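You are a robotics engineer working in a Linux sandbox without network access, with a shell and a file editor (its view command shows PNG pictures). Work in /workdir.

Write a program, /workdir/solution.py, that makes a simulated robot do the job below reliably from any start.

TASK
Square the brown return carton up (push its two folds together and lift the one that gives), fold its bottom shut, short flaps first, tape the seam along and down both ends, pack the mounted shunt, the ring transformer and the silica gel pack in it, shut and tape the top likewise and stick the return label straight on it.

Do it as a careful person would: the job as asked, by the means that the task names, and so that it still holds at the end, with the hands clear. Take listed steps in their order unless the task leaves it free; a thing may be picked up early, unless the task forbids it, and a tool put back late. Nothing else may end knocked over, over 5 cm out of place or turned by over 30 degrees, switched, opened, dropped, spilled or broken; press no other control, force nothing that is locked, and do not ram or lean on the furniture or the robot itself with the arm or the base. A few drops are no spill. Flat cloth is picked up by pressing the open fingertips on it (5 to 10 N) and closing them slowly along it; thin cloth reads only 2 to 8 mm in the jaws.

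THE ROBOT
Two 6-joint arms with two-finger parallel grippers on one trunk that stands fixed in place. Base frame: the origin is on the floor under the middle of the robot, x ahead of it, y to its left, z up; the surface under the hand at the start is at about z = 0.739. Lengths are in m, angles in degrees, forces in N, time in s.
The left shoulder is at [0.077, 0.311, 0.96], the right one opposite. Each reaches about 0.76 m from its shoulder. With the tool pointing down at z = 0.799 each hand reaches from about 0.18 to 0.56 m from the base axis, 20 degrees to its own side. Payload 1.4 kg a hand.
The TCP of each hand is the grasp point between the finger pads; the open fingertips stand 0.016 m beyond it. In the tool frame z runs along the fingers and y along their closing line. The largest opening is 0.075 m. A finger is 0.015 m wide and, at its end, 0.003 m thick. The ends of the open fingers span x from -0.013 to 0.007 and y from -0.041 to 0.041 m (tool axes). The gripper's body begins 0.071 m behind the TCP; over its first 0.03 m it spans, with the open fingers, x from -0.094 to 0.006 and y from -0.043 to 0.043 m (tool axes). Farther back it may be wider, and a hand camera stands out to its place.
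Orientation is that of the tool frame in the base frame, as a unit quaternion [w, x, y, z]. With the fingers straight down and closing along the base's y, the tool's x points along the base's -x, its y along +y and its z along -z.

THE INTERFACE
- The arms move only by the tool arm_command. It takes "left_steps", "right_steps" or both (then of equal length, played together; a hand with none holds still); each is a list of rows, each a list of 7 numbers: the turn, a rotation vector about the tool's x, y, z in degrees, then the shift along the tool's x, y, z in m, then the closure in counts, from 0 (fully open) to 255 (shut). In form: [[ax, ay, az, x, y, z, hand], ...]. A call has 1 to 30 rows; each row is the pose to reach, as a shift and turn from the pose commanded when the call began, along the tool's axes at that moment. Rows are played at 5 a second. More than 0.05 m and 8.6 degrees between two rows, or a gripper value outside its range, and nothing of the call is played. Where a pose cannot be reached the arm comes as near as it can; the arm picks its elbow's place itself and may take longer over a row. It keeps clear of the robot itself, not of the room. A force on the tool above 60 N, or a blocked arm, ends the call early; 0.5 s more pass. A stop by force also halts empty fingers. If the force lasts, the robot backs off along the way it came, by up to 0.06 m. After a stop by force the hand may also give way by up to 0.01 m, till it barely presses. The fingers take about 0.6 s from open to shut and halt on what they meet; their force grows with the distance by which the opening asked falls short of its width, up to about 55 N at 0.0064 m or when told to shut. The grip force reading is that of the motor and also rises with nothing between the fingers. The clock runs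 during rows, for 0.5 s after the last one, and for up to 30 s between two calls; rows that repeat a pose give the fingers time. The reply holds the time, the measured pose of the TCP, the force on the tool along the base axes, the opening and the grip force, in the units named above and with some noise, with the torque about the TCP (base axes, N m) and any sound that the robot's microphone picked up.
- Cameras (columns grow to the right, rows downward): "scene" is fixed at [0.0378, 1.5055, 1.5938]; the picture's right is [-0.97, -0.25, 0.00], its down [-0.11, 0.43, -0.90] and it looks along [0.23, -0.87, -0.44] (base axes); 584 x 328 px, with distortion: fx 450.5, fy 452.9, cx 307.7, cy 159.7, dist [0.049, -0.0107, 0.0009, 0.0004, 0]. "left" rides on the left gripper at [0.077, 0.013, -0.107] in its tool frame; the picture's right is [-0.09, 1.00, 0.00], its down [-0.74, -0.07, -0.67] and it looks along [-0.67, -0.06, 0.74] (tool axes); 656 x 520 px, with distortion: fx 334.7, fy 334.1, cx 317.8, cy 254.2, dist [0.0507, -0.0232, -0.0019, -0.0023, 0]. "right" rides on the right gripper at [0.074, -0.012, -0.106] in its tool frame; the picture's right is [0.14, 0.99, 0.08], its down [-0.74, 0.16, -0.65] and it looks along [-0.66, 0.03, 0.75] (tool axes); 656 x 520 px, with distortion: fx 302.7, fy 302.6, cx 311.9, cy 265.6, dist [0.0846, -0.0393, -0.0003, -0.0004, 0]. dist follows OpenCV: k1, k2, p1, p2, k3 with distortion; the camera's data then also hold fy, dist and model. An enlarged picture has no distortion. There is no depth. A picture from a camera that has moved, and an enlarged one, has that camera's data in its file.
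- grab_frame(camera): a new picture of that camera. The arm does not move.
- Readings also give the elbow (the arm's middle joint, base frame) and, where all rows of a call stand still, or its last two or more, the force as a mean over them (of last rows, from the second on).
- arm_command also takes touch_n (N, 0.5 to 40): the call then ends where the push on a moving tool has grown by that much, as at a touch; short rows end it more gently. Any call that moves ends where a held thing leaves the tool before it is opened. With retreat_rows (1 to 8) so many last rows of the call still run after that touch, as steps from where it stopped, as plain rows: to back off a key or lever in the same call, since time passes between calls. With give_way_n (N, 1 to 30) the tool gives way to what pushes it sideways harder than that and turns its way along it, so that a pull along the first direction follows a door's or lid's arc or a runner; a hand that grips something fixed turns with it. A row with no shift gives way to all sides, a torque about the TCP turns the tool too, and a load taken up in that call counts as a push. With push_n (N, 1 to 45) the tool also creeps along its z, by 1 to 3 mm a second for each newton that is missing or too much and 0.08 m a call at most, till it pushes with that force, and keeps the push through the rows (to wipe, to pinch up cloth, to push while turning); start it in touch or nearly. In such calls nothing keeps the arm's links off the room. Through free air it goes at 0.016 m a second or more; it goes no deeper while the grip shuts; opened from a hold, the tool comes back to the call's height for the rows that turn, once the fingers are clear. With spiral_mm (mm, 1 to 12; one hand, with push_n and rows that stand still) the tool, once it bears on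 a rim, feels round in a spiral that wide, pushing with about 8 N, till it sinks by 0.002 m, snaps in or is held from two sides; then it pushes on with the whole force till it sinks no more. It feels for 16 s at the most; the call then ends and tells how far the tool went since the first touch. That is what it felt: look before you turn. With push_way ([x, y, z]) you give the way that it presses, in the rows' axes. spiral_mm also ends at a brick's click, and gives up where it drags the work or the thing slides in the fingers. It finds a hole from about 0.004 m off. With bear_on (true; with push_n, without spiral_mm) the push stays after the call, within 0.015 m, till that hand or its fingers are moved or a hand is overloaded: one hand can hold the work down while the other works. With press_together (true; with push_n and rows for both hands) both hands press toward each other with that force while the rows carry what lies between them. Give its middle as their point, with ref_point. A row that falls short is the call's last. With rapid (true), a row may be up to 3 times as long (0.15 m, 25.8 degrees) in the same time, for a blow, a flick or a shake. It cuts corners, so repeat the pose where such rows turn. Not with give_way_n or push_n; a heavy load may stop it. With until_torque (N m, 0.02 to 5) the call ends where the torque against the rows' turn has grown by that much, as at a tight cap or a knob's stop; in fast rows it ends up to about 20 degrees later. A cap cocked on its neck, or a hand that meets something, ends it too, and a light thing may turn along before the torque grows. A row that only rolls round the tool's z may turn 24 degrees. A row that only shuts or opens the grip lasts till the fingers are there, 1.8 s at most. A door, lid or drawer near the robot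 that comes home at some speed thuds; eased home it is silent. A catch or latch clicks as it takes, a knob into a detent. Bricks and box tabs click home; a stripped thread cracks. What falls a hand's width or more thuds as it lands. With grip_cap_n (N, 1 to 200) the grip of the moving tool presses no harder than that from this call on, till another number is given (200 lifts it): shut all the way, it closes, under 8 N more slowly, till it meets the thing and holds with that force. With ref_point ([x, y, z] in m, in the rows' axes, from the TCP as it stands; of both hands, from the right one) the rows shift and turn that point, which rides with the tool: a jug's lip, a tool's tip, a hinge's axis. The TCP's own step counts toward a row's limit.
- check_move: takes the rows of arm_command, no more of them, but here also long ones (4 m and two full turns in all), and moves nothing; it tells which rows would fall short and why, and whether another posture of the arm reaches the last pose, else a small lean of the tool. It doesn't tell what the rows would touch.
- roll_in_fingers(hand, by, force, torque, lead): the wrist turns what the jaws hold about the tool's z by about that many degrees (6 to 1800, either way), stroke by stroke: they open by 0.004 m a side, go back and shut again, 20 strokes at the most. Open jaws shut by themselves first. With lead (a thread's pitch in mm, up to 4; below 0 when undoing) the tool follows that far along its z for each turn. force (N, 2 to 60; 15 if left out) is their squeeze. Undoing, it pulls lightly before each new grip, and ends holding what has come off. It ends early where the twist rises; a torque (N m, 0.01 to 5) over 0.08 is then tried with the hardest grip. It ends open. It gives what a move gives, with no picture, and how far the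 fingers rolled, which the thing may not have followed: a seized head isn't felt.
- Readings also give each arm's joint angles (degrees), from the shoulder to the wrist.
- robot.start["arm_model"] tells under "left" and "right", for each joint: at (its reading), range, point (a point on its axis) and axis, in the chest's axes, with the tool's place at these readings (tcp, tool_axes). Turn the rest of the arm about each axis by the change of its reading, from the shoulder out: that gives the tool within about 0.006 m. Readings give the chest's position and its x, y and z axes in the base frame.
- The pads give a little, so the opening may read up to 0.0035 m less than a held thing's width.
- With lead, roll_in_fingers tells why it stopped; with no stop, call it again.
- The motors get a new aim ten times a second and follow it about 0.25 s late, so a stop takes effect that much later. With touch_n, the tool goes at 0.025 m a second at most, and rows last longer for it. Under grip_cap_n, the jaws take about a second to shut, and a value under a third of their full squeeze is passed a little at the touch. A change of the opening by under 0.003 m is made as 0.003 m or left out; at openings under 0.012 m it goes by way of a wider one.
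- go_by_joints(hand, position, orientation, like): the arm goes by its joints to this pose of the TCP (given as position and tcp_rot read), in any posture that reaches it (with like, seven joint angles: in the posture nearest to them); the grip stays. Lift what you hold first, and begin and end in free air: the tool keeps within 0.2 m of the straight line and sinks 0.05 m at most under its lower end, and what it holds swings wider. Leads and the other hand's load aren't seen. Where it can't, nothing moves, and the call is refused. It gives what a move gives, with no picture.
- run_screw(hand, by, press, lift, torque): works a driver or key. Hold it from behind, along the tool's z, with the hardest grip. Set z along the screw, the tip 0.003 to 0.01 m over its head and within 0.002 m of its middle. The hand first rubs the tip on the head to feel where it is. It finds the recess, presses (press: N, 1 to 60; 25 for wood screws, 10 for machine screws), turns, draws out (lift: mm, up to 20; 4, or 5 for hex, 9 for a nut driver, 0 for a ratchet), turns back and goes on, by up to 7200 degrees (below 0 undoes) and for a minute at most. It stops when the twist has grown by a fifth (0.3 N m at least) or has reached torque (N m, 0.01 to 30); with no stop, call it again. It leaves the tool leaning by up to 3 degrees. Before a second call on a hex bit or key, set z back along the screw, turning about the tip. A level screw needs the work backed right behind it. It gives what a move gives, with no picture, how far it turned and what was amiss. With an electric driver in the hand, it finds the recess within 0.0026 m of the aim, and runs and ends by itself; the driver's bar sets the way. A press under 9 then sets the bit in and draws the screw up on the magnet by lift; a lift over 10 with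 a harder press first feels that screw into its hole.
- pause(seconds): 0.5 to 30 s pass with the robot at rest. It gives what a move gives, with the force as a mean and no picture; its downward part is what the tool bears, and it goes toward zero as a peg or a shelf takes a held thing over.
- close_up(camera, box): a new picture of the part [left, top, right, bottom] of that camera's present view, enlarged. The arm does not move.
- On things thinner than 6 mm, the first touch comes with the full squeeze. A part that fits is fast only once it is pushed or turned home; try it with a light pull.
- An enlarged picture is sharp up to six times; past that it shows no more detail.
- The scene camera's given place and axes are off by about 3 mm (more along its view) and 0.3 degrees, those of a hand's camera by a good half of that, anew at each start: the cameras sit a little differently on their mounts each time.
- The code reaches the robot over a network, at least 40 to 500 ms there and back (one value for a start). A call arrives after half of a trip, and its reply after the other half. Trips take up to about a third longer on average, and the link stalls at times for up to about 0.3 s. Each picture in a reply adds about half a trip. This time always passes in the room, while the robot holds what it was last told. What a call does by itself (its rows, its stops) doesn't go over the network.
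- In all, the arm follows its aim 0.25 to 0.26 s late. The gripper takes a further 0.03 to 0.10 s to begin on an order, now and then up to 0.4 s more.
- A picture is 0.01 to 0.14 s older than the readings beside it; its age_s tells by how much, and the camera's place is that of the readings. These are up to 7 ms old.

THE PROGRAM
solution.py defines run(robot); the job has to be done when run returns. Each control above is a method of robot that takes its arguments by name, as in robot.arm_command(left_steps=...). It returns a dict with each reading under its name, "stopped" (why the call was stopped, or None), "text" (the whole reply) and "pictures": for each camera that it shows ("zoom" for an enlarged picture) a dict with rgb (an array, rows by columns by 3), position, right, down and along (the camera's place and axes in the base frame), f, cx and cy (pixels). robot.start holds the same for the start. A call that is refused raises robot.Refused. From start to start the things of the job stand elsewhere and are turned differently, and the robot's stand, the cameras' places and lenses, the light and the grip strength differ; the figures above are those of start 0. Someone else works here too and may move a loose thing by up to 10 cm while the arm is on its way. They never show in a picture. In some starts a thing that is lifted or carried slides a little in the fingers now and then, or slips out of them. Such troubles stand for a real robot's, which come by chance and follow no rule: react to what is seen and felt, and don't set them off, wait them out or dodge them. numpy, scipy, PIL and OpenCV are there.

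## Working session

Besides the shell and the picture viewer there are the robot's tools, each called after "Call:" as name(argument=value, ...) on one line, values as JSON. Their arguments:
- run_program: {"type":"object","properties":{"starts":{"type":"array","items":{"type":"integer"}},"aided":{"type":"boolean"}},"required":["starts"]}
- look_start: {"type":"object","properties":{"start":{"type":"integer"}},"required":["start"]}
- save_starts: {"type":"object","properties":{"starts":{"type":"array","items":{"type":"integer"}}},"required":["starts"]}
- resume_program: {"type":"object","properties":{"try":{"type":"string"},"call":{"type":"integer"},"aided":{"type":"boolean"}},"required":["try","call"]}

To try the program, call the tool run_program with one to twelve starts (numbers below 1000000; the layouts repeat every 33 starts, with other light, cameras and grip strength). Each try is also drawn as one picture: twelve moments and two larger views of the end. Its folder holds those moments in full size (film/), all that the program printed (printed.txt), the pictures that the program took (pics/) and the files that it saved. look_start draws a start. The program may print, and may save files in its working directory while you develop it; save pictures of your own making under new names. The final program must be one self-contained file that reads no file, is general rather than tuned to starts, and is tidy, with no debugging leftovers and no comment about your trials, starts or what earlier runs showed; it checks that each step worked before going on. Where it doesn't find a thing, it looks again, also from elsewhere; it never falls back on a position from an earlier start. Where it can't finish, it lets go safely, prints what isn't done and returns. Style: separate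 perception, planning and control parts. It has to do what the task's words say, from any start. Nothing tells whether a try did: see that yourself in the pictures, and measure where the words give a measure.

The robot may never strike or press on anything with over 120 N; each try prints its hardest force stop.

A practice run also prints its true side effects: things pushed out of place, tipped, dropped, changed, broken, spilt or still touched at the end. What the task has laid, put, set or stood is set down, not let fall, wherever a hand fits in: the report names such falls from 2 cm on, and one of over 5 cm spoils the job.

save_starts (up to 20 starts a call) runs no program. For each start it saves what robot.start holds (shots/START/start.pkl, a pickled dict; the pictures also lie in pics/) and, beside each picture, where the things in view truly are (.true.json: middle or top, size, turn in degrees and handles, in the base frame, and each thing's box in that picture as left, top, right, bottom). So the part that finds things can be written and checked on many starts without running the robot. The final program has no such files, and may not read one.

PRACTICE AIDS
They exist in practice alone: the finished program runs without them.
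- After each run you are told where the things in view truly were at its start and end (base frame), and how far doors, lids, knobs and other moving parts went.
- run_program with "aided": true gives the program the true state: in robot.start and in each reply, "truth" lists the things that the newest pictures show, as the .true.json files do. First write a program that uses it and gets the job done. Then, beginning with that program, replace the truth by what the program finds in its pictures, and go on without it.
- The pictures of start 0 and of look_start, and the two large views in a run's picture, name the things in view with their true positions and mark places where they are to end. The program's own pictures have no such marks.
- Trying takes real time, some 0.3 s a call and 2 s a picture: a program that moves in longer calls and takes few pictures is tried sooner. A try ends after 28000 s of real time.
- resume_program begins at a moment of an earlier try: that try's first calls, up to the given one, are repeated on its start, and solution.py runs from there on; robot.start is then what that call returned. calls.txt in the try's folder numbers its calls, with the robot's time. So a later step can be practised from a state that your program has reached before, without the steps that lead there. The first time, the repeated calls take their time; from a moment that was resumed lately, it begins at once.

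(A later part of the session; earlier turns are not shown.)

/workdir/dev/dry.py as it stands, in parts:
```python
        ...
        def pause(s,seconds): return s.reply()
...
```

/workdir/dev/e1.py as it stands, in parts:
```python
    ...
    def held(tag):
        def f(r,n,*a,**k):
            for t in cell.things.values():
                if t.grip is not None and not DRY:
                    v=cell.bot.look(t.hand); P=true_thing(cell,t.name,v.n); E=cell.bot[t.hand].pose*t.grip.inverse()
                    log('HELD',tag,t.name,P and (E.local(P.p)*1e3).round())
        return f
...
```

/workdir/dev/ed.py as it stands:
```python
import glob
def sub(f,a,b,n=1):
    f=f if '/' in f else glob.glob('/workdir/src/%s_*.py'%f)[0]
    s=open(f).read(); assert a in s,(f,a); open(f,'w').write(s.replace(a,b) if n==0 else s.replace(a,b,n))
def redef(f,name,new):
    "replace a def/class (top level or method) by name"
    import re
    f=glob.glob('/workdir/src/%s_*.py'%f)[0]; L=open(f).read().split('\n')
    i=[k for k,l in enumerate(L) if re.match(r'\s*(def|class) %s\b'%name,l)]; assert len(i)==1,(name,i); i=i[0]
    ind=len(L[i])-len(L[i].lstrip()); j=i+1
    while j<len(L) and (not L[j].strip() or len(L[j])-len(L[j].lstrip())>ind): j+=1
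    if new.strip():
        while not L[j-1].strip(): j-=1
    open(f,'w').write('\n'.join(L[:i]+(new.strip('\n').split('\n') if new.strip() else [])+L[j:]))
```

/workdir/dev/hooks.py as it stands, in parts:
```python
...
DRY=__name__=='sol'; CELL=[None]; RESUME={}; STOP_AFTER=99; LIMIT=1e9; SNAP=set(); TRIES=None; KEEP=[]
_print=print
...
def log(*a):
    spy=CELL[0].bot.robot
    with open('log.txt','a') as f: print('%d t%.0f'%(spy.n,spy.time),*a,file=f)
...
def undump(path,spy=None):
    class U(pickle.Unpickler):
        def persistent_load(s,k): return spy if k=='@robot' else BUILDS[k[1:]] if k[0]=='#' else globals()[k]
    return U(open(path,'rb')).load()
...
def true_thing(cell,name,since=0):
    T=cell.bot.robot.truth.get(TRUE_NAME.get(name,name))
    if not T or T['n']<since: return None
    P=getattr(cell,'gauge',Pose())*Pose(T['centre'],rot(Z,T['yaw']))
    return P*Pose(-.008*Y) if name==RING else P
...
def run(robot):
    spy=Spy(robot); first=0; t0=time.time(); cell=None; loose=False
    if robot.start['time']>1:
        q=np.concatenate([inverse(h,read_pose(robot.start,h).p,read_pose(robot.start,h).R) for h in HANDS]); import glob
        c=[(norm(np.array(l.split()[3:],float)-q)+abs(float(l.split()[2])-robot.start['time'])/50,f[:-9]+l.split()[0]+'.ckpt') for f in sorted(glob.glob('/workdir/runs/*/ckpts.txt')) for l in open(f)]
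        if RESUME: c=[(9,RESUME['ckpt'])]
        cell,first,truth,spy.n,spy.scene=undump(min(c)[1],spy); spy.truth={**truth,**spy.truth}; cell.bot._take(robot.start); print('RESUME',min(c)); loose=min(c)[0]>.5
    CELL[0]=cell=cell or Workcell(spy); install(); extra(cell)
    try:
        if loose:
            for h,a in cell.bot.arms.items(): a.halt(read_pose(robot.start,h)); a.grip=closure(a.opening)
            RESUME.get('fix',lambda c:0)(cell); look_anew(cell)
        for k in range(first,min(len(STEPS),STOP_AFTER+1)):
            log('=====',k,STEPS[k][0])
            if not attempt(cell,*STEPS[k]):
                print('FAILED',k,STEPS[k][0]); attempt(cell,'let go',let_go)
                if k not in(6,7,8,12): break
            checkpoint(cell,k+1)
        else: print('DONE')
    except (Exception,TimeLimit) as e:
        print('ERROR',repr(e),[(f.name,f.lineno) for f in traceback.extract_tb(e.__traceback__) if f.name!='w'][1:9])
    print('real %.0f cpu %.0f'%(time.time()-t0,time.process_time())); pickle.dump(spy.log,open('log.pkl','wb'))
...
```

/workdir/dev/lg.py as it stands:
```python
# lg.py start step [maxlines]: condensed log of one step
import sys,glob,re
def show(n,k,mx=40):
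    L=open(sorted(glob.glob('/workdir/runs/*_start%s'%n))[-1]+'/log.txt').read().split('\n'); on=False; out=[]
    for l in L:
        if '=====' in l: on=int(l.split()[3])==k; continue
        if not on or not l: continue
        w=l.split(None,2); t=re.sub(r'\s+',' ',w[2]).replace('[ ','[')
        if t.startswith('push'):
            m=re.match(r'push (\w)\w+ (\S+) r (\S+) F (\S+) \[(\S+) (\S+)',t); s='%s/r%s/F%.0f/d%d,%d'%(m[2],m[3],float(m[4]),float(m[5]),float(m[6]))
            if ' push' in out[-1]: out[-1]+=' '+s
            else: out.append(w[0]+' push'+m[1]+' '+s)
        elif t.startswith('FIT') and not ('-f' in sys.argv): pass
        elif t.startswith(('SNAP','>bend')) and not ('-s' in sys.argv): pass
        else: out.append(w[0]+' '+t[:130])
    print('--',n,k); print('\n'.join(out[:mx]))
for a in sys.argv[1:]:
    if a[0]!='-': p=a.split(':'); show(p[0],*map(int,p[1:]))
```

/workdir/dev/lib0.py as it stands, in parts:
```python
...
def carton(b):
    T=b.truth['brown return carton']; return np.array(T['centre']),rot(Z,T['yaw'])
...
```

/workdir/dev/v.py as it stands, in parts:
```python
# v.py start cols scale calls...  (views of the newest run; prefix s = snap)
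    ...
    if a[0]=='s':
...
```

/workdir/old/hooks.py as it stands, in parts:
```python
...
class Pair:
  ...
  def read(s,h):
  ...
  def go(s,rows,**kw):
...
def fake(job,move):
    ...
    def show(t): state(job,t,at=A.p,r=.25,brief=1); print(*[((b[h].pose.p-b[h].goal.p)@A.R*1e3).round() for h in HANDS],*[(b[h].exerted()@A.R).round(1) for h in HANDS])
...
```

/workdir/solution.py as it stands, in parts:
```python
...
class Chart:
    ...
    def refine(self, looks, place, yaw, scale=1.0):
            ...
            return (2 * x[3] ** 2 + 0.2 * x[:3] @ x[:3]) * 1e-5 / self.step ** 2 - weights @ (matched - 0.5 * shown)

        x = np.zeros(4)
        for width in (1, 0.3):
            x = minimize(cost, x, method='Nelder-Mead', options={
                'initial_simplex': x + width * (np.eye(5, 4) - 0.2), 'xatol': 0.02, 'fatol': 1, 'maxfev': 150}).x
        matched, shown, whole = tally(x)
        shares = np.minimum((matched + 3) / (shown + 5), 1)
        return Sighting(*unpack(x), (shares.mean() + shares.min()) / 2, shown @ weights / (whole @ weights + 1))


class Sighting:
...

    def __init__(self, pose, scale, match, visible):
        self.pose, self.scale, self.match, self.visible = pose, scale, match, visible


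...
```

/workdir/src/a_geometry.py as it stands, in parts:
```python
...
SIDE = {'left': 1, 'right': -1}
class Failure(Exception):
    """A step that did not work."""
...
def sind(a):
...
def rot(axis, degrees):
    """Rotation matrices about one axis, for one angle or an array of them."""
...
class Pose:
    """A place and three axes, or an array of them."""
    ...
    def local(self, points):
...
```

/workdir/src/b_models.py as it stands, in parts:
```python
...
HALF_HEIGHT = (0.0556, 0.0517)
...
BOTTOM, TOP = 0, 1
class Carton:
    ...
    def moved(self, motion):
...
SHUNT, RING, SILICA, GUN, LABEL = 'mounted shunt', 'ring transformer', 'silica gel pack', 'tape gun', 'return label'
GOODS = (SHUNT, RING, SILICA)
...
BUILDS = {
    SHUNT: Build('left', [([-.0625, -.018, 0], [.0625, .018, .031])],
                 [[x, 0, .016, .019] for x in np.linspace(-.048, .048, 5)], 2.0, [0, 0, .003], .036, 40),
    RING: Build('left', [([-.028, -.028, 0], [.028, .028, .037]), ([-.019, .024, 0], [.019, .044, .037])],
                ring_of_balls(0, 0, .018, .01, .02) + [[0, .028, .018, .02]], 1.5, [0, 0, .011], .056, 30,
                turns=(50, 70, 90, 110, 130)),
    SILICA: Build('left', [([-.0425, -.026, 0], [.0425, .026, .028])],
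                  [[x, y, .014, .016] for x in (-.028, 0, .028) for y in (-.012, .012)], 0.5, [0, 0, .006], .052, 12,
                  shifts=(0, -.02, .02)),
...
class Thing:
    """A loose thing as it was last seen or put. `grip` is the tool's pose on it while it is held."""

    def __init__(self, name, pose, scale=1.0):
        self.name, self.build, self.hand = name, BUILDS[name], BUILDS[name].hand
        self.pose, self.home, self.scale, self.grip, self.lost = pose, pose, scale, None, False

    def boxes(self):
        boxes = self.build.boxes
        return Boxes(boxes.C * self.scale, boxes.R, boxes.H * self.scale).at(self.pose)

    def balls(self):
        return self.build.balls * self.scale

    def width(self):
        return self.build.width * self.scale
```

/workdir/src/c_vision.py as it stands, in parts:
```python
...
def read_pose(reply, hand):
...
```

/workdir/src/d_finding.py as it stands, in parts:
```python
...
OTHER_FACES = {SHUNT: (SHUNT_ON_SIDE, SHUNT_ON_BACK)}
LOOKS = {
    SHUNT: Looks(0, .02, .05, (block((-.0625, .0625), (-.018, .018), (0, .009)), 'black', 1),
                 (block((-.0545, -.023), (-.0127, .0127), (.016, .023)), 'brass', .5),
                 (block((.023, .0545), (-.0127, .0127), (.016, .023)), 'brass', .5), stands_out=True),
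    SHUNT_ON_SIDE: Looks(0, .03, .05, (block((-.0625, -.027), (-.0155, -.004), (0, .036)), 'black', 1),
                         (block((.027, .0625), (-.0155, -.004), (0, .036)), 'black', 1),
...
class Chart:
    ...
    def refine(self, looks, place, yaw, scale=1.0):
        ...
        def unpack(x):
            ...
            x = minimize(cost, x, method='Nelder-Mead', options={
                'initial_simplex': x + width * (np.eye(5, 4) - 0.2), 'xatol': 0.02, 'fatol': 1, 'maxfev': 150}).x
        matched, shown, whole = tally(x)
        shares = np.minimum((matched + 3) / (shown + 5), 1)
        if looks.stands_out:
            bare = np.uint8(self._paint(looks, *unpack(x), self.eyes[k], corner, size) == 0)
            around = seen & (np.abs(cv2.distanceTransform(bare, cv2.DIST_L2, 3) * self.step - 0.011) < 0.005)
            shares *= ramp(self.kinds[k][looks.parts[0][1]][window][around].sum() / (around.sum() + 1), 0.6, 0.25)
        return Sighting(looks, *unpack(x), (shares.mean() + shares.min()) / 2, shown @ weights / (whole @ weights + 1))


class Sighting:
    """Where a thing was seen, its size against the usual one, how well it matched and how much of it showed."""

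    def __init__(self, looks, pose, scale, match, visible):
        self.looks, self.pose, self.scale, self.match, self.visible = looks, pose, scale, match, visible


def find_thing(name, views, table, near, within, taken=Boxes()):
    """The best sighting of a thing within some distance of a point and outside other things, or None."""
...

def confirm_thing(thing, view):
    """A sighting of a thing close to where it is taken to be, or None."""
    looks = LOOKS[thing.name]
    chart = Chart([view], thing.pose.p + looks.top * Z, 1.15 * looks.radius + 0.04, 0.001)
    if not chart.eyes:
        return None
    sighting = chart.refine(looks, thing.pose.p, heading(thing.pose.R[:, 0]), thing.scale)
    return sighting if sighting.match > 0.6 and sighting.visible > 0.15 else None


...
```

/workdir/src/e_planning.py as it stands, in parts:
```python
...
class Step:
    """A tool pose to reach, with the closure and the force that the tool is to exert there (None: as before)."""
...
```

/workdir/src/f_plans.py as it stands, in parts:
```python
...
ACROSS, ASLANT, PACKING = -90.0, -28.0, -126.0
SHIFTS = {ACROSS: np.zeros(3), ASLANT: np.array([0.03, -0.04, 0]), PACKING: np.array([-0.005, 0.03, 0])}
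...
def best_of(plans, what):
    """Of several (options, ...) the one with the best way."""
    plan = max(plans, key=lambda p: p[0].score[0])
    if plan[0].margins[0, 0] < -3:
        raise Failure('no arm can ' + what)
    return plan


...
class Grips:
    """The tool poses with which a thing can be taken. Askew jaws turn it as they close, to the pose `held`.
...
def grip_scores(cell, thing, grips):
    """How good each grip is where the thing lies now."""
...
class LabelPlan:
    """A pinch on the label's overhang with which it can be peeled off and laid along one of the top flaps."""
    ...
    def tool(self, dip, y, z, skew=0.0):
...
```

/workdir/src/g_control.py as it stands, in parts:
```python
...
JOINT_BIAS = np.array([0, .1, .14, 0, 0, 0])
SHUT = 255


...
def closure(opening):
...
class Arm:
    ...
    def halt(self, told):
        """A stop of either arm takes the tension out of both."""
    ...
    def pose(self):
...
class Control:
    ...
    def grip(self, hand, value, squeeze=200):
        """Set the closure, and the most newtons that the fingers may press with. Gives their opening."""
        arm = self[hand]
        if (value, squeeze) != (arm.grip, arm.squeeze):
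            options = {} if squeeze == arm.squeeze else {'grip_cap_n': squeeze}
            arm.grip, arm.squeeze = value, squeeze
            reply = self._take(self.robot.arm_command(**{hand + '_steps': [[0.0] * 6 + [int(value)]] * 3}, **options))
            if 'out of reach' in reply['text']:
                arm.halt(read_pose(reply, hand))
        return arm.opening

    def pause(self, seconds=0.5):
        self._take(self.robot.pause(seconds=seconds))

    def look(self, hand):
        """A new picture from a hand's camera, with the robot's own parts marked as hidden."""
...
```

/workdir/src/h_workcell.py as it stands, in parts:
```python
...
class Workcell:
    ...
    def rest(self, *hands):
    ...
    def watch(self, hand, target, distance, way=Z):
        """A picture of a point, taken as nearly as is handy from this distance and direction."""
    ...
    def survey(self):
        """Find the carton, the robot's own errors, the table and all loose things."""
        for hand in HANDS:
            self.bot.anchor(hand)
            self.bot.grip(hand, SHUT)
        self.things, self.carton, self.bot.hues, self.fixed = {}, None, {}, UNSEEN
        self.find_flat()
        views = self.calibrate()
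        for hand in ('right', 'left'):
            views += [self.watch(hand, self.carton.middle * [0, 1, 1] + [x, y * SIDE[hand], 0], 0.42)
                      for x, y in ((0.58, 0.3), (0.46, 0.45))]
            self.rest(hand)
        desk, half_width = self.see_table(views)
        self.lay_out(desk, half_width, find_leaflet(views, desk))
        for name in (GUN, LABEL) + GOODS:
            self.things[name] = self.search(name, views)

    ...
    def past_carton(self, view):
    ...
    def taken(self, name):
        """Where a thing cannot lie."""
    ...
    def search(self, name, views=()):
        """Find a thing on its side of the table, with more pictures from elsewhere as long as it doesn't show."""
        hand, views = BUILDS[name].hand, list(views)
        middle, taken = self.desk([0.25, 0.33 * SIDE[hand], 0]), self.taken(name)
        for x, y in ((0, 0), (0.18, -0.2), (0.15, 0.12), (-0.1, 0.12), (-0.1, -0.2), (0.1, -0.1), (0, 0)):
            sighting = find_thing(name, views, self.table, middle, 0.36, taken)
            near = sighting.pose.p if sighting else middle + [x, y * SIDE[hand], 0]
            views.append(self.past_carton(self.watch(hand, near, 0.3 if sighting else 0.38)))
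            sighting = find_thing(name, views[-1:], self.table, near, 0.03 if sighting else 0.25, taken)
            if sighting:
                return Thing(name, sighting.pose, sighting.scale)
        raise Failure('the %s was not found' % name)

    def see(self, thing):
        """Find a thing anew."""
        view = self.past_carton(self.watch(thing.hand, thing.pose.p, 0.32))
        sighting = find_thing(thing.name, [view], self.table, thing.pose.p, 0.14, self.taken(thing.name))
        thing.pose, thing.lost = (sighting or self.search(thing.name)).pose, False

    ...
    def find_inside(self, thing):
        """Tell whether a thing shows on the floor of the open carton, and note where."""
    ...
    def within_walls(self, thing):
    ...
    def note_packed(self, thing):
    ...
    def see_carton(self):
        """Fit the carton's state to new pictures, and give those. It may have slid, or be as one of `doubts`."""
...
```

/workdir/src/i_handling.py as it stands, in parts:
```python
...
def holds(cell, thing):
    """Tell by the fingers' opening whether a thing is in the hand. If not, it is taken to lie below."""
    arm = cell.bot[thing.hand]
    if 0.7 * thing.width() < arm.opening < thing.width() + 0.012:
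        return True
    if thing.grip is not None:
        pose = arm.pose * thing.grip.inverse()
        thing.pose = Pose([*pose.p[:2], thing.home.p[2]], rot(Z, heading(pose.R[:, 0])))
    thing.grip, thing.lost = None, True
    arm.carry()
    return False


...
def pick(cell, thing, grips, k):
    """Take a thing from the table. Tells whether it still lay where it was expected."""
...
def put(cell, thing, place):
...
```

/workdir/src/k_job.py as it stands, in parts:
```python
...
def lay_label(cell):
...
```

```bash
cd /workdir && grep -h "PLAN" runs/07[68]*/log.txt runs/082*/log.txt | grep -E "\-[0-9]" | cut -d' ' -f3- | sort | uniq -c | sort -rn | head -30; sed -n 150,175p src/f_plans.py; grep -n "class LabelPlan" -A75 src/f_plans.py; python3 dev/lg.py 237:12:40; cat dev/tpeel2.py; python3 dev/tpeel2.py 082_start237
```

```text
      2 PLAN crease the flap [12. 37. -0.] ['right']
      1 PLAN reach the mounted shunt [ 50. -12.  26.] []
      1 PLAN crease the flap [17. 36. -0.] ['right']
      1 PLAN crease the flap [15. 40. -7.] ['right']
      1 PLAN crease the flap [11. 33. -0.] ['right']
      1 PLAN crease the flap [-0. 31. -0.] ['right']
      1 PLAN crease the flap [ 9. 96. -0.] ['left']
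      1 PLAN crease the flap [ 9. 38. -0.] ['right']
      1 PLAN crease the flap [ 9. 35. -0.] ['left']
      1 PLAN crease the flap [ 8. 96. -0.] ['right']
      1 PLAN crease the flap [ 8. 39. -0.] ['right']
      1 PLAN crease the flap [ 7. 99. -0.] ['right']
      1 PLAN crease the flap [ 7. 40. -0.] ['left']
      1 PLAN crease the flap [ 7. 38. -0.] ['right']
      1 PLAN crease the flap [ 7. 36. -0.] ['left']
      1 PLAN crease the flap [ 7. 33. -0.] ['right']
      1 PLAN crease the flap [ 6. 34. -0.] ['right']
      1 PLAN crease the flap [ 6. 32. -0.] ['right']
      1 PLAN crease the flap [ 6. 31. -0.] ['right']
      1 PLAN crease the flap [ 5. 39. -0.] ['left']
      1 PLAN crease the flap [ 5. 35. -0.] ['left']
      1 PLAN crease the flap [ 5. 30. -0.] ['right']
      1 PLAN crease the flap [ 4. 99. -0.] ['right']
      1 PLAN crease the flap [ 4. 32. -0.] ['right']
      1 PLAN crease the flap [ 2. 38. -0.] ['right']
      1 PLAN crease the flap [ 2. 37. -0.] ['right']
      1 PLAN crease the flap [ 2. 36. -0.] ['right']
      1 PLAN crease the flap [ 1. 34. -0.] ['left']
      1 PLAN crease the flap [ 0. 39. -0.] ['left']
      1 PLAN crease the flap [  9. 106.  -0.] ['left']
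    box, balls, drop = thing.boxes(), thing.balls(), 0.008 if hook else LOOKS[thing.name].top - 0.005
    too_near = box.C[0, 0] < 0.33
    veer, drift, lean, finger = grid(range(-30, 31, 10), (-30, 0, 30), range(35, 71, 5), (1, -1))
    facing = rot(Z, (180 if too_near else heading(box.C[0] - arm_base(thing.hand))) + veer)
    x, y, _ = np.moveaxis((thing.pose(balls[:, :3]) - box.C[0]) @ facing, 2, 0)
    chord = np.sqrt(np.maximum((balls[:, 3] + 0.005) ** 2 - y ** 2, 0))
    if hook:
        ahead, opening = ((x + chord) * (chord > 0)).max(1) + drop / cosd(lean), np.zeros(len(lean))
    else:
        ahead, opening = ((x - chord + 0.006) * (chord > 0)).min(1), drop / sind(lean)
    shift = -0.1 * (facing @ rot(Z, drift))[..., 0]
    point = box.C[0] + (box.H[0, 2] - drop) * Z + ahead[:, None] * facing[..., 0]
    axes = facing @ rot(Y, -lean) @ frame(-Z, y=X) @ rot(Z, 90 - 90 * finger)
    pose = Pose(point, axes) * Pose(np.outer(finger * opening / 2, Y) - TIP)
    ways = Pose.row([pose + 0.015 * Z - 0.04 * pose.R[..., 2], pose + 0.003 * Z,
                     pose + shift, pose + 1.2 * shift + 0.04 * Z])
    room = cell.room(thing.name, 'table')
    free = (room + cell.off_table()).distance(box.C[0] + np.linspace(0.5 * shift, shift, 3)).min(0)
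    cost = lean / 30 + np.abs(drift) / 60 - 2 * merit(free, 0.08)
    cell.bot[thing.hand].carry(point=TIP)
    options = Options(cell.bot[thing.hand], ways, room, cell.table_box(), cost, 0.03,
                      np.outer([0, 1, 1, 0], -force * Z), bare=0.03)
    return best_of([(options,)], 'reach the ' + thing.name)[0].ways[0], opening[options.index[0]]


def squaring_margin(cell, carton):
569:class LabelPlan:
570-    """A pinch on the label's overhang with which it can be peeled off and laid along one of the top flaps."""
571-
572-    OPENING = 0.05
573-    PARTING = ((85, .012, .018, 0), (95, .045, .012, .035), (105, .045, 0, .035), (105, .045, 0, FULL_OPENING),
574-               (95, .045, .05, FULL_OPENING))
575-
576-    def __init__(self, cell, label):
577-        arm = cell.bot[label.hand]
578-        first, skew, self.dip, self.slant, self.spin, side, turn = grid(
579-            range(0, 61, 10), range(-30, 31, 15), (35, 45, 55), range(-60, 61, 10), (0, 180), (1, -1), (90, -90))
580-        self.place = seam_of(cell.carton) * Pose(vectors(0, 0.028 * side, 0), rot(Z, turn))
581-        depth, height = 0.007 * sind(first) ** 2, np.minimum(0.014 * sind(first), 0.008)
582-        self.pinch = label.pose * self.tool(first, depth, height, skew)
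583-        self.way_in = np.outer(0.045 - 0.022 * sind(first), label.pose.R[:, 1])
584-        cost = np.abs(first - 20) / 60 + np.abs(self.slant) / 100 + np.abs(skew) / 40
585-        cost += 1.5 * np.sum([first > 50, np.abs(skew) > 15, np.abs(self.slant) > 50], 0)
586-        peel = Options(arm, Pose.row(self.peeling()), cell.room(LABEL), label.boxes(), cost, self.OPENING,
587-                       keep=len(first))
588-        lay = Options(arm, Pose.row(self.laying() + [self.parting(*stage) for stage in self.PARTING]),
589-                      cell.room('carton'), cell.carton.panels, self.dip / 80, 0.012, keep=len(first))
590-        scores = peel.scores + lay.scores
591-        if not np.isfinite(scores.max()):
592-            raise Failure('the label cannot be taken to the carton')
593-        for name in ('dip', 'slant', 'spin', 'place', 'pinch', 'way_in'):
594-            setattr(self, name, getattr(self, name)[scores.argmax()])
595-
596-    def tool(self, dip, y, z, skew=0.0):
597-        axes = rot(Z, skew) @ rot(X, -dip) @ rot(Z, self.slant - skew) @ frame(Y, y=Z) @ rot(Z, self.spin)
598-        return tips(vectors(0, y - 0.043, z), axes, 0)
599-
600-    def balls(self):
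601-        """Balls that fill the label as it hangs from the fingers, in the tool frame."""
602-        x, y = grid((-0.022, 0.022), (-0.02, 0.01, 0.04))
603-        return np.column_stack([self.tool(0.0, 0, 0).local(vectors(x, y, 0)), 0.016 + 0 * x])
604-
605-    def peeling(self):
606-        """The fingers come on level, one above the label and one below."""
607-        return [self.pinch - self.way_in, self.pinch, self.pinch + 0.1 * Z]
608-
609-    def laying(self):
610-        """The free end comes down first."""
611-        y, z = 0.1 - 0.1 * cosd(self.dip + 10), 0.1 * sind(self.dip + 10)
612-        return [self.place * self.tool(self.dip, *at) for at in ((y, z + 0.025), (y, z), (0.009, 0.04), (0.002, 0.018))]
613-
614-    def parting(self, dip, y, z, opening):
615-        """The finger on the printed side is at this point, while the one on the glue draws off."""
616-        return self.place * self.tool(float(dip), y, z) * Pose(np.multiply.outer(-cosd(self.spin) * opening / 2, Y))
617-
618-
619-def plan_dabs(cell, place, force):
620-    """Fingertip presses along the label, between two poses above its ends."""
621-    plans = []
622-    for hand in HANDS:
623-        lean, way, spin = grid((0, 15, 30), range(0, 360, 60), range(0, 360, 45))
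624-        axes = rot(Z, way) @ rot(Y, lean) @ rot(Z, spin) @ DOWN
625-        dabs = [place * tips([0, y, 0.003], axes) for y in np.linspace(0.048, -0.048, 7)]
626-        ways = Pose.row([dabs[0] + 0.04 * Z] + dabs + [dabs[-1] + 0.04 * Z])
627-        plans.append((Options(cell.bot[hand], ways, cell.room('carton'), cost=lean / 50, forces=-force * Z), hand))
628-    options, hand = best_of(plans, 'press the label on')
629-    return hand, options.ways[0]
630-
631-
-- 237 12
776 FIND return label [776] None
780 FIND return label [780] None
784 FIND return label [784] None
789 FIND return label [789] None
791 FIND return label [791] [0.405 -0.567] -84 m 0.84 v 1.00 s 1.00 ERR [-1. -3.] 0.0
809 CARTON [0.449 -0.047 0.799] yaw 152 up 1 op 87 fl [90 90 90 90 90 90 90 90]
811 FIND return label [811] None
814 FIND return label [814] None
818 FIND return label [818] None
822 FIND return label [822] None
822 TROUBLE Trouble while trying to stick the label on: the label is not on the carton.
822 >let_go
829 CARTON [0.448 -0.045 0.799] yaw 152 up 1 op 86 fl [90 90 90 90 90 90 90 90]
832 FIND return label [832] None
837 FIND return label [837] None
841 FIND return label [841] None
844 FIND return label [844] None
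846 FIND return label [846] [0.426 -0.561] -101 m 0.74 v 0.95 s 1.00 ERR [-3. -4.] 1.5
853 GRIP right 0.0172
855 STOP stopped in row 24 (right hand): the held thing left the tool; the commanded pose is now the measured one
855 TROUBLE Trouble while trying to stick the label on: a move was stopped: stopped in row 24 (right hand): the held thing left the to
855 >let_go
865 CARTON [0.449 -0.045 0.799] yaw 152 up 1 op 87 fl [90 90 90 90 90 90 90 90]
867 FIND return label [867] [0.339 -0.03 ] 143 m 0.61 v 0.41 s 1.00 ERR [-135. 150.] 132.6
871 FIND return label [871] None
875 FIND return label [875] None
879 FIND return label [879] None
881 FIND return label [881] None
881 FIND return label [] None
883 FIND return label [883] None
883 FIND return label [883] None
885 FIND return label [885] None
885 FIND return label [883, 885] None
887 FIND return label [887] None
887 FIND return label [885, 887] None
889 FIND return label [889] None
889 FIND return label [887, 889] None
891 FIND return label [891] None
891 FIND return label [889, 891] None
893 FIND return label [893] None
exec(open('/workdir/dev/d.py').read())
for d in sys.argv[1:]:
    d=glob.glob('/workdir/runs/'+d)[0]
    f=d+'/12.ckpt' if os.path.exists(d+'/12.ckpt') else d+'/13.ckpt'
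    cell=undump(f)[0]; arm=cell.bot['right']; lab=cell.things[LABEL].pose; print(d[-12:]); n=0
    for k,f,st,kw,o in pickle.load(open(d+'/log.pkl','rb')):
        if 'lay_label' in st and 'right_position' in o and 'see' not in st and 'see_carton' not in st:
            p=read_pose(o,'right'); P=lab.inverse()*arm.model.tool(inverse('right',p.p,p.R)); y=P.R[:,1]*np.sign(P.R[2,1]); t=P(TIP)+.057*Y; w=o['right_grip_width']
            if norm(t)<.08: print(' ',k,[s for s in ('travel','settle','grip') if s in st],'tilt %.0f az %.0f'%(np.degrees(np.arccos(y[2])),heading(P.R[:,2])-90),'mid',(t*1e3).round(),'low',((t-y*w/2)*1e3).round(),'w %.1f'%(w*1e3),'x',P.R[:,0].round(2),'z',P.R[:,2].round(2),'F',(lab.R.T@o['right_force']).round())
082_start237
  793 ['travel'] tilt 54 az -55 mid [  9. -10.  18.] low [ 11. -30.   4.] w 49.8 x [-0.73  0.37 -0.58] z [ 0.68  0.47 -0.56] F [-1.  1.  2.]
  794 ['travel'] tilt 51 az -53 mid [ -2. -12.   6.] low [ -2. -32. -10.] w 49.8 x [-0.77  0.41 -0.49] z [ 0.64  0.49 -0.59] F [-1.  1.  3.]
  795 ['settle'] tilt 50 az -53 mid [ -1. -11.   9.] low [ -1. -30.  -7.] w 49.8 x [-0.76  0.42 -0.49] z [ 0.65  0.49 -0.59] F [0. 1. 3.]
  796 ['settle'] tilt 50 az -53 mid [-2. 17.  8.] low [-2. -2. -8.] w 49.8 x [-0.76  0.41 -0.49] z [ 0.64  0.49 -0.59] F [-1. -2.  1.]
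  797 ['grip'] tilt 49 az -53 mid [ 3. 21. 11.] low [ 3. 21. 11.] w 0.0 x [-0.76  0.43 -0.49] z [ 0.65  0.5  -0.58] F [ 0. -0.  2.]
  848 ['travel'] tilt 51 az -71 mid [-27.  11.   3.] low [-33.  -7. -13.] w 50.0 x [-0.61  0.63 -0.49] z [ 0.76  0.26 -0.6 ] F [-1. -1.  3.]
  849 ['settle'] tilt 50 az -70 mid [-25.  17.  11.] low [-31.  -1.  -6.] w 50.0 x [-0.6   0.63 -0.49] z [ 0.76  0.28 -0.58] F [ 0. -1. -3.]
  850 ['settle'] tilt 50 az -70 mid [-26.  13.   8.] low [-32.  -5.  -8.] w 50.0 x [-0.61  0.62 -0.49] z [ 0.76  0.27 -0.59] F [-2.  0.  2.]
  851 ['settle'] tilt 50 az -70 mid [-25.  17.  11.] low [-31.  -2.  -5.] w 50.0 x [-0.6   0.63 -0.49] z [ 0.76  0.28 -0.58] F [-2. -2.  2.]
  852 ['settle'] tilt 50 az -70 mid [-18.  42.   8.] low [-24.  23.  -8.] w 50.0 x [-0.61  0.62 -0.49] z [ 0.76  0.28 -0.59] F [-1. -3.  1.]
  853 ['grip'] tilt 51 az -71 mid [-19.  37.   4.] low [-21.  31.  -2.] w 17.2 x [-0.6   0.62 -0.5 ] z [ 0.76  0.25 -0.6 ] F [-3. -5.  1.]
  854 [] tilt 59 az -70 mid [-47.  26.  55.] low [-48.  23.  54.] w 6.2 x [-0.71  0.52 -0.48] z [ 0.66  0.24 -0.71] F [  1.   2. -16.]
```

```bash
cd /workdir && python3 dev/tpeel2.py $(cd runs; ls -d 076_* 078_* 079_* 082_* | grep -v 253 | grep -v 078_start186) 2>&1 | awk '/start/{printf "\n%s ", $1} /grip/{printf "%s |", $0} ' | sed 's/  */ /g; s/\[ /[/g; s/low \[[^]]*\]//g' | cut -c1-230; grep -c "not on the carton" runs/07[689]*/printed.txt runs/08*/printed.txt | grep -v ":0"; python3 dev/v.py 237 2 1.0 791 846
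```

```text
076_start136 842 ['grip'] tilt 18 az 10 mid [0. 15. 11.]  w 0.3 x [0.99 0.17 -0.05] z [-0.17 0.93 -0.31] F [1. 0. 1.] |
076_start138 798 ['grip'] tilt 47 az -61 mid [11. 24. 31.]  w 0.0 x [-0.68 0.58 -0.44] z [0.71 0.39 -0.58] F [-1. -2. 4.] |
076_start147 793 ['grip'] tilt 38 az 12 mid [4. 24. 21.]  w 0.0 x [0.99 0.13 -0.09] z [-0.16 0.78 -0.6 ] F [-1. -3. 5.] |
076_start154 773 ['grip'] tilt 47 az -51 mid [7. 20. 24.]  w 0.3 x [-0.76 0.43 -0.49] z [0.65 0.53 -0.54] F [-5. -4. 8.] |
076_start155 1198 ['grip'] tilt 28 az 11 mid [1. 15. 15.]  w 0.3 x [0.99 0.15 -0.06] z [-0.16 0.87 -0.47] F [0. -2. 4.] |
076_start157 725 ['grip'] tilt 29 az 12 mid [-5. 20. 11.]  w 0.2 x [0.98 0.17 -0.08] z [-0.19 0.85 -0.49] F [0. -2. 2.] |
076_start159 844 ['grip'] tilt 19 az 11 mid [-1. 15. 10.]  w 0.3 x [0.98 0.17 -0.05] z [-0.18 0.93 -0.32] F [0. -2. 2.] |
076_start161 885 ['grip'] tilt 19 az 11 mid [4. 14. 8.]  w 0.3 x [0.98 0.17 -0.05] z [-0.18 0.93 -0.33] F [1. -4. 3.] |
076_start162 873 ['grip'] tilt 19 az 11 mid [-0. 17. 10.]  w 0.4 x [0.98 0.18 -0.05] z [-0.18 0.93 -0.32] F [0. -2. 1.] |
076_start163 791 ['grip'] tilt 18 az -51 mid [2. 16. 13.]  w 0.1 x [-0.65 0.72 -0.25] z [0.76 0.62 -0.19] F [-2. -1. 3.] |
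076_start164 822 ['grip'] tilt 47 az -52 mid [2. 19. 23.]  w 0.3 x [-0.75 0.45 -0.49] z [0.66 0.51 -0.55] F [-5. -4. 6.] |
/076_start90 795 ['grip'] tilt 28 az 11 mid [-2. 18. 14.]  w 0.4 x [0.99 0.15 -0.08] z [-0.17 0.87 -0.47] F [-1. -1. 3.] |
078_start136 796 ['grip'] tilt 18 az 11 mid [1. 15. 12.]  w 0.3 x [0.98 0.18 -0.05] z [-0.18 0.93 -0.31] F [-0. -4. 3.] |
078_start165 920 ['grip'] tilt 29 az -53 mid [3. 15. 15.]  w 0.3 x [-0.66 0.69 -0.29] z [0.74 0.55 -0.38] F [-3. -3. 3.] |
078_start166 781 ['grip'] tilt 48 az 14 mid [-1. 19. 25.]  w 0.0 x [0.99 0.11 -0.12] z [-0.16 0.66 -0.73] F [2. -9. 9.] |
078_start167 758 ['grip'] tilt 19 az -42 mid [2. 16. 11.]  w 0.1 x [-0.76 0.61 -0.22] z [0.65 0.72 -0.24] F [-1. -3. 2.] |
078_start168 813 ['grip'] tilt 30 az 12 mid [-4. 24. 10.]  w 0.3 x [0.98 0.16 -0.08] z [-0.18 0.85 -0.49] F [-1. -6. 4.] |
078_start170 806 ['grip'] tilt 47 az -52 mid [4. 25. 27.]  w 0.0 x [-0.75 0.44 -0.49] z [0.66 0.51 -0.55] F [-1. -2. 2.] |
078_start173 893 ['grip'] tilt 50 az -53 mid [3. 12. 9.]  w 0.0 x [-0.76 0.42 -0.49] z [0.65 0.48 -0.59] F [-2. -3. 1.] | 947 ['grip'] tilt 48 az -52 mid [8. 24. 25.]  w 0.0 x [-0.75 0.44 -0.5 ] z [0.66 0.51 -0.55] F [-2. -0. 2.] 
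078_start174 796 ['grip'] tilt 19 az 11 mid [2. 16. 9.]  w 0.3 x [0.98 0.17 -0.05] z [-0.18 0.93 -0.32] F [2. -5. 3.] |
078_start176 789 ['grip'] tilt 47 az 13 mid [0. 23. 25.]  w 0.0 x [0.99 0.1 -0.13] z [-0.16 0.68 -0.72] F [-1. -3. 4.] |
078_start191 813 ['grip'] tilt 47 az -53 mid [9. 22. 28.]  w 0.0 x [-0.74 0.45 -0.5 ] z [0.67 0.51 -0.54] F [-3. -6. 7.] |
078_start193 817 ['grip'] tilt 48 az 15 mid [0. 21. 26.]  w 0.0 x [0.99 0.12 -0.12] z [-0.17 0.65 -0.74] F [0. -7. 8.] |
079_start186 743 ['grip'] tilt 61 az -69 mid [-10. 6. 12.]  w 0.0 x [-0.73 0.46 -0.5 ] z [0.65 0.25 -0.72] F [-2. -2. 1.] | 802 ['grip'] tilt 51 az -63 mid [-0. 16. 5.]  w 15.8 x [-0.7 0.57 -0.44] z [0.68 0.34 -0.64] F [-6. -8. 5.
082_start218 818 ['grip'] tilt 38 az -57 mid [4. 23. 21.]  w 0.1 x [-0.62 0.61 -0.48] z [0.78 0.5 -0.37] F [-1. -1. 2.] |
082_start235 793 ['grip'] tilt 19 az 10 mid [-0. 18. 10.]  w 0.3 x [0.99 0.16 -0.05] z [-0.17 0.93 -0.33] F [-0. -5. 3.] |
082_start237 797 ['grip'] tilt 49 az -53 mid [3. 21. 11.]  w 0.0 x [-0.76 0.43 -0.49] z [0.65 0.5 -0.58] F [0. -0. 2.] | 853 ['grip'] tilt 51 az -71 mid [-19. 37. 4.]  w 17.2 x [-0.6 0.62 -0.5 ] z [0.76 0.25 -0.6 ] F [-3. -5. 1.] 
082_start246 849 ['grip'] tilt 38 az 13 mid [3. 21. 17.]  w 0.4 x [0.98 0.14 -0.1 ] z [-0.18 0.77 -0.61] F [-1. -3. 4.] |
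082_start254 764 ['grip'] tilt 29 az 11 mid [0. 18. 14.]  w 0.2 x [0.99 0.15 -0.07] z [-0.17 0.86 -0.47] F [2. -1. 0.] |
082_start255 800 ['grip'] tilt 28 az 11 mid [-1. 17. 13.]  w 0.4 x [0.98 0.15 -0.08] z [-0.17 0.87 -0.47] F [0. -2. 3.] |
082_start256 761 ['grip'] tilt 20 az 11 mid [1. 16. 7.]  w 0.3 x [0.98 0.18 -0.05] z [-0.19 0.92 -0.33] F [1. -1. 2.] |
082_start258 809 ['grip'] tilt 29 az 11 mid [-0. 17. 12.]  w 0.2 x [0.98 0.16 -0.07] z [-0.17 0.86 -0.48] F [-3. -5. 4.] |
082_start260 832 ['grip'] tilt 19 az 11 mid [-6. 17. 8.]  w 0.2 x [0.98 0.17 -0.06] z [-0.18 0.93 -0.33] F [1. -3. 4.] |
082_start261 765 ['grip'] tilt 19 az 11 mid [2. 15. 9.]  w 0.3 x [0.98 0.17 -0.05] z [-0.18 0.93 -0.32] F [-0. -2. 1.] |
082_start262 1236 ['grip'] tilt 19 az -41 mid [-2. 18. 10.]  w 0.3 x [-0.77 0.6 -0.21] z [0.64 0.73 -0.25] F [-6. -5. 3.] |
runs/078_start173/printed.txt:1
runs/079_start186/printed.txt:1
runs/082_start237/printed.txt:1
```

View /workdir/dev/m.png

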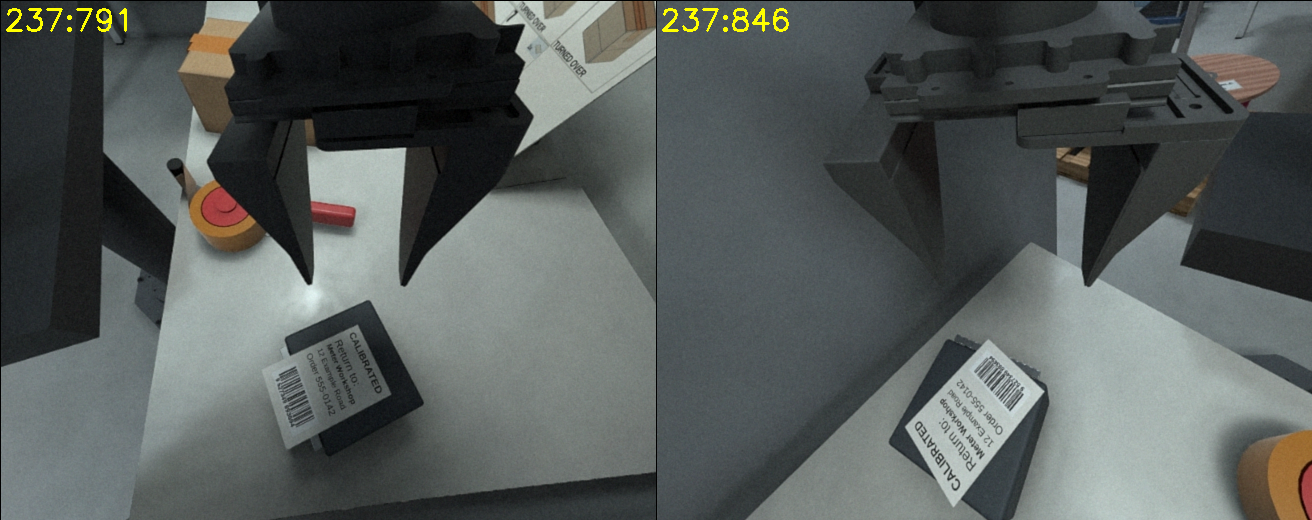

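```bash
cd /workdir && cat > /tmp/e.py <<'EOF'
exec(open('/workdir/dev/ed.py').read())
sub('d','Sighting(looks, *unpack(x)','Sighting(*unpack(x)')
sub('d','''    def __init__(self, looks, pose, scale, match, visible):
        self.looks, self.pose, self.scale, self.match, self.visible = looks, pose, scale, match, visible''','''    def __init__(self, pose, scale, match, visible):
        self.pose, self.scale, self.match, self.visible = pose, scale, match, visible''')
sub('d','''def confirm_thing(thing, view):
    """A sighting of a thing close to where it is taken to be, or None."""
    looks = LOOKS[thing.name]''','''def find_lying(name, *where):
    """A thing as it is seen on the table, or None. To count as lying on another face, nearly all of it has to show."""
    for face in (name, *OTHER_FACES.get(name, ())):
        sighting = find_thing(face, *where)
        if sighting and (face == name or sighting.visible > 0.85):
            return Thing(name, sighting.pose, sighting.scale, face)
    return None


def confirm_thing(thing, view):
    """A sighting of a thing close to where it is taken to be, or None."""
    looks = LOOKS[thing.face]''')
sub('b','''    """A loose thing as it was last seen or put. `grip` is the tool's pose on it while it is held."""

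    def __init__(self, name, pose, scale=1.0):
        self.name, self.build, self.hand = name, BUILDS[name], BUILDS[name].hand''','''    """A loose thing as it was last seen or put, and the face it showed. `grip` is the tool's pose on it while held."""

    def __init__(self, name, pose, scale=1.0, face=None):
        self.name, self.face, self.build, self.hand = name, face or name, BUILDS[name], BUILDS[name].hand''')
sub('h','''            sighting = find_thing(name, views, self.table, middle, 0.36, taken)
            near = sighting.pose.p if sighting else middle + [x, y * SIDE[hand], 0]
            views.append(self.past_carton(self.watch(hand, near, 0.3 if sighting else 0.38)))
            sighting = find_thing(name, views[-1:], self.table, near, 0.03 if sighting else 0.25, taken)
            if sighting:
                return Thing(name, sighting.pose, sighting.scale)
''','''            seen = find_lying(name, views, self.table, middle, 0.36, taken)
            near = seen.pose.p if seen else middle + [x, y * SIDE[hand], 0]
            views.append(self.past_carton(self.watch(hand, near, 0.3 if seen else 0.38)))
            seen = find_lying(name, views[-1:], self.table, near, 0.03 if seen else 0.25, taken)
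            if seen:
                return seen
''')
sub('h','''        sighting = find_thing(thing.name, [view], self.table, thing.pose.p, 0.14, self.taken(thing.name))
        thing.pose, thing.lost = (sighting or self.search(thing.name)).pose, False''','''        seen = find_lying(thing.name, [view], self.table, thing.pose.p, 0.14, self.taken(thing.name))
        seen = seen or self.search(thing.name, [view])
        thing.pose, thing.face, thing.lost = seen.pose, seen.face, False''')
sub('i','''    if 0.7 * thing.width() < arm.opening < thing.width() + 0.012:''','''    if (0.7 if thing.face == thing.name else 0.45) * thing.width() < arm.opening < thing.width() + 0.012:''')
redef('i','look_anew','''def find_lost(cell, thing):
    """Find a thing again. Goods in the carton stay there, as do those that were lost over it and show nowhere else."""
    packing = thing.name in GOODS and cell.carton.upper_end == TOP
    if not (packing and cell.find_inside(thing)):
        with contextlib.suppress(*[Failure] * int(packing and cell.within_walls(thing))):
            cell.see(thing)
    if thing.lost:
        cell.note_packed(thing)


def look_anew(cell):
    """Find the carton and what has been lost."""
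    if cell.things:
        cell.see_carton()
    for thing in [thing for thing in cell.things.values() if thing.lost]:
        find_lost(cell, thing)
''')
sub('i','''    if not (packing and cell.find_inside(thing)):
        with contextlib.suppress(*[Failure] * int(packing and cell.within_walls(thing))):
            cell.see(thing)
    if thing.lost:
''','''    try:
        if not (packing and cell.find_inside(thing)):
            cell.see(thing)
    except Failure:
        if not (packing and cell.within_walls(thing)):
            raise
    if thing.lost:
''')
sub('f','''    if plan[0].margins[0, 0] < -3:''','''    if plan[0].margins[0, 0] < -3 or plan[0].margins[0, 1] < -8:''')
sub('b','''0.5, [0, 0, .006], .052, 12,''','''0.5, [0, 0, .006], .052, 7,''')
sub('f','''        depth, height = 0.007 * sind(first) ** 2, np.minimum(0.014 * sind(first), 0.008)
        self.pinch = label.pose * self.tool(first, depth, height, skew)
''','''        self.pinch = label.pose * self.tool(first, 0.001, 0.012 * sind(first), skew)
        closing_line, rise = (label.pose.R @ rot(Z, skew) @ rot(X, -dip) @ Z for dip in (first, np.minimum(first, 20)))
        self.lead = (closing_line - rise) / 2
''')
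sub('f',"""'place', 'pinch', 'way_in'):""","""'place', 'pinch', 'lead', 'way_in'):""")
sub('f','''        return [self.pinch - self.way_in, self.pinch, self.pinch + 0.1 * Z]
''','''        return [self.closing(self.OPENING) - self.way_in, self.closing(self.OPENING), self.pinch + 0.1 * Z]

    def closing(self, opening):
        """A steep hand draws back as it closes, so that the lower finger lifts the label and doesn't push it."""
        return self.pinch + opening * self.lead
''')
sub('k','''    bot.grip(hand, SHUT)
    bot.go(hand, above, pace=0.006)''','''    bot.go(hand, *(Step(plan.closing(w - 0.01), grip=closure(w)) for w in (0.038, 0.026, 0.014)), pace=0.002)
    if bot.grip(hand, SHUT) > 0.003:
        bot.grip(hand, closure(plan.OPENING))
        bot.go(hand, before, pace=0.006)
        raise Failure('the fingers took more than the label')
    bot.go(hand, above, pace=0.006)''')
EOF
python3 /tmp/e.py; python3 dev/unused.py; cat dev/x.py dev/e1.py dev/b.sh dev/build.sh dev/tlab2.py; echo 'Thing.face=property(lambda s:s.__dict__.get("face",s.name),lambda s,v:s.__dict__.__setitem__("face",v))' >> dev/hooks.py
```

```text
unused ['run']
3087 lines; >120: 0 >130: 0 max 120
[]
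['geometry', 'models of the arms and of the carton', 'perception: pictures and edge fitting', 'perception: finding things on the table', "perception: the carton's state", 'planning: clearance and ways', 'planning: the moves of the job', 'control: soft arms in true coordinates', 'control: getting about and looking round', 'control: handling loose things', 'control: working on the carton', 'the job']
STOP_AFTER=11
_roll=Taping.roll
def roll(s,x,z,tilt,way=np.zeros(3),tries=3):
    z0=getattr(s,'z0',z); s.z0=z
    if abs(way[0])>0 and abs(z-z0)>.02:
        for zz in np.linspace(z0,z,13)[1:]:
            s.bot.sounds=''; _roll(s,x,zz,tilt,way,1); log('STEP',(s.roller()*1e3).round(),s.bot.sounds)
    _roll(s,x,z,tilt,way,tries)
Taping.roll=roll
_is=is_taped
def is_taped(cell):
    r=_is(cell); seam=seam_of(cell.carton)
    for hand,s in SIDE.items():
        p=seam([s*.114,0,-.055]); v=cell.watch(hand,p,.22,seam.R@[s,0,.45]); u,w=v.project(p); k=v.f[0]/v.depth(p)*.1
        o=cell.bot.robot.close_up(camera=hand,box=[int(max(0,u-k)),int(max(0,w-k)),int(min(655,u+k)),int(min(519,w+k))])
        cv2.imwrite('snap_9999_%s.jpg'%hand,o['pictures']['zoom']['rgb'][...,::-1])
    return r



LIMIT=4200; STOP_AFTER=int(os.environ.get('STOP',99))
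SNAP={'down_the_wall'}
def extra(cell):
    def held(tag):
        def f(r,n,*a,**k):
            for t in cell.things.values():
                if t.grip is not None and not DRY:
                    v=cell.bot.look(t.hand); P=true_thing(cell,t.name,v.n); E=cell.bot[t.hand].pose*t.grip.inverse()
                    log('HELD',tag,t.name,P and (E.local(P.p)*1e3).round())
        return f
    spy_on(globals(),'hold_shut',lambda *a:cell.bot.look('left')); spy_on(Taping,'cut',held('cut'))
#!/bin/bash
cd /workdir; dev/build.sh dev/hooks.py dev/e1.py >/dev/null && [ -n "$1" ] && OMP_NUM_THREADS=1 OPENBLAS_NUM_THREADS=1 python3 dev/dry.py "$@"; true
#!/bin/bash
cd /workdir; cat src/*.py > solution.py; for f in "$@"; do cat $f >> solution.py; done; python3 -m py_compile solution.py && echo built
exec(open('/workdir/dev/d.py').read())
O=Options; made=[]
class Options(O):
    def __init__(s,*a,**k): O.__init__(s,*a,**k); made.append(s)
for d in sys.argv[1:]:
    cell=undump(d+'/12.ckpt')[0]; made.clear(); cell.bot['right'].carry(); t0=time.time()
    try: p=LabelPlan(cell,cell.things[LABEL]); r='dip %d slant %d el %.0f'%(p.dip,p.slant,np.degrees(np.arcsin(-p.pinch.R[2,2])))
    except Failure as e: r='FAIL'
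    peel,lay=made[-2:]; s=peel.scores+lay.scores; k=s.argmax()
    m=[o.margins[list(o.index).index(k)].round() if np.isfinite(s[k]) else o.margins[0].round() for o in (peel,lay)]
    if np.isfinite(s).sum()<int(os.environ.get('N',60)): print(d[-9:],cell.things[LABEL].pose.p[:2],np.isfinite(peel.scores).sum(),np.isfinite(lay.scores).sum(),np.isfinite(s).sum(),r,*m,'%.0fs'%(time.time()-t0))
```

```bash
cd /workdir && cat > /tmp/e.py <<'EOF'
exec(open('/workdir/dev/ed.py').read())
sub('g','''                arm.halt(read_pose(reply, hand))
        return arm.opening
''','''                arm.halt(read_pose(reply, hand))
            before = np.inf
            while squeeze < SLOW_SQUEEZE and arm.opening < before - 0.0005:
                before = arm.opening
                self.pause()
        return arm.opening
''')
sub('g','SHUT = 255\n','SHUT, SLOW_SQUEEZE = 255, 8\n')
EOF
python3 /tmp/e.py; cat > dev/x.py <<'EOF'
def silica_test(cell):
    t=cell.things[SILICA]; g=Grips(t); s=grip_scores(cell,t,g)
    if not np.isfinite(s.max()): log('silica out of reach'); return
    k=s.argmax()
    if pick(cell,t,g,k): put(cell,t,t.pose)
    cell.rest('left')
class Peeled(BaseException): pass
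def peel_test(cell):
    real=cell.carton; fake=undump('/workdir/runs/082_start237/12.ckpt')[0].carton; fake=fake.moved(Pose((cell.spot+SHIFTS[ASLANT]+HALF_HEIGHT[0]*Z)-fake.middle))
    init=LabelPlan.__init__
    def fake_init(s,c,l):
        c.carton=fake
        try: init(s,c,l)
        finally: c.carton=real
    LabelPlan.__init__=fake_init
    def stop(s): raise Peeled()
    balls=LabelPlan.balls; LabelPlan.balls=stop
    try: lay_label(cell)
    except Peeled: pass
    finally: LabelPlan.__init__=init; LabelPlan.balls=balls
    if not DRY:
        v=cell.bot.look('right'); P=true_thing(cell,LABEL,v.n); A=cell.bot['right'].pose; L=cell.things[LABEL].pose
        _print('PEEL',v.n,P and (L.local(P.p)*1e3).round(),P and (A.local(P.p)*1e3).round())
STEPS=(STEPS[0],('silica',silica_test),('peel',peel_test))
EOF
dev/build.sh dev/hooks.py dev/e1.py dev/x.py && OMP_NUM_THREADS=1 python3 dev/dry.py 6 21 8 2>&1 | tail
```

```text
built
-- 6 DONE
real 4 cpu 4
robot t 53
-- 21 DONE
real 3 cpu 7
robot t 53
-- 8 DONE
real 3 cpu 11
robot t 54
```

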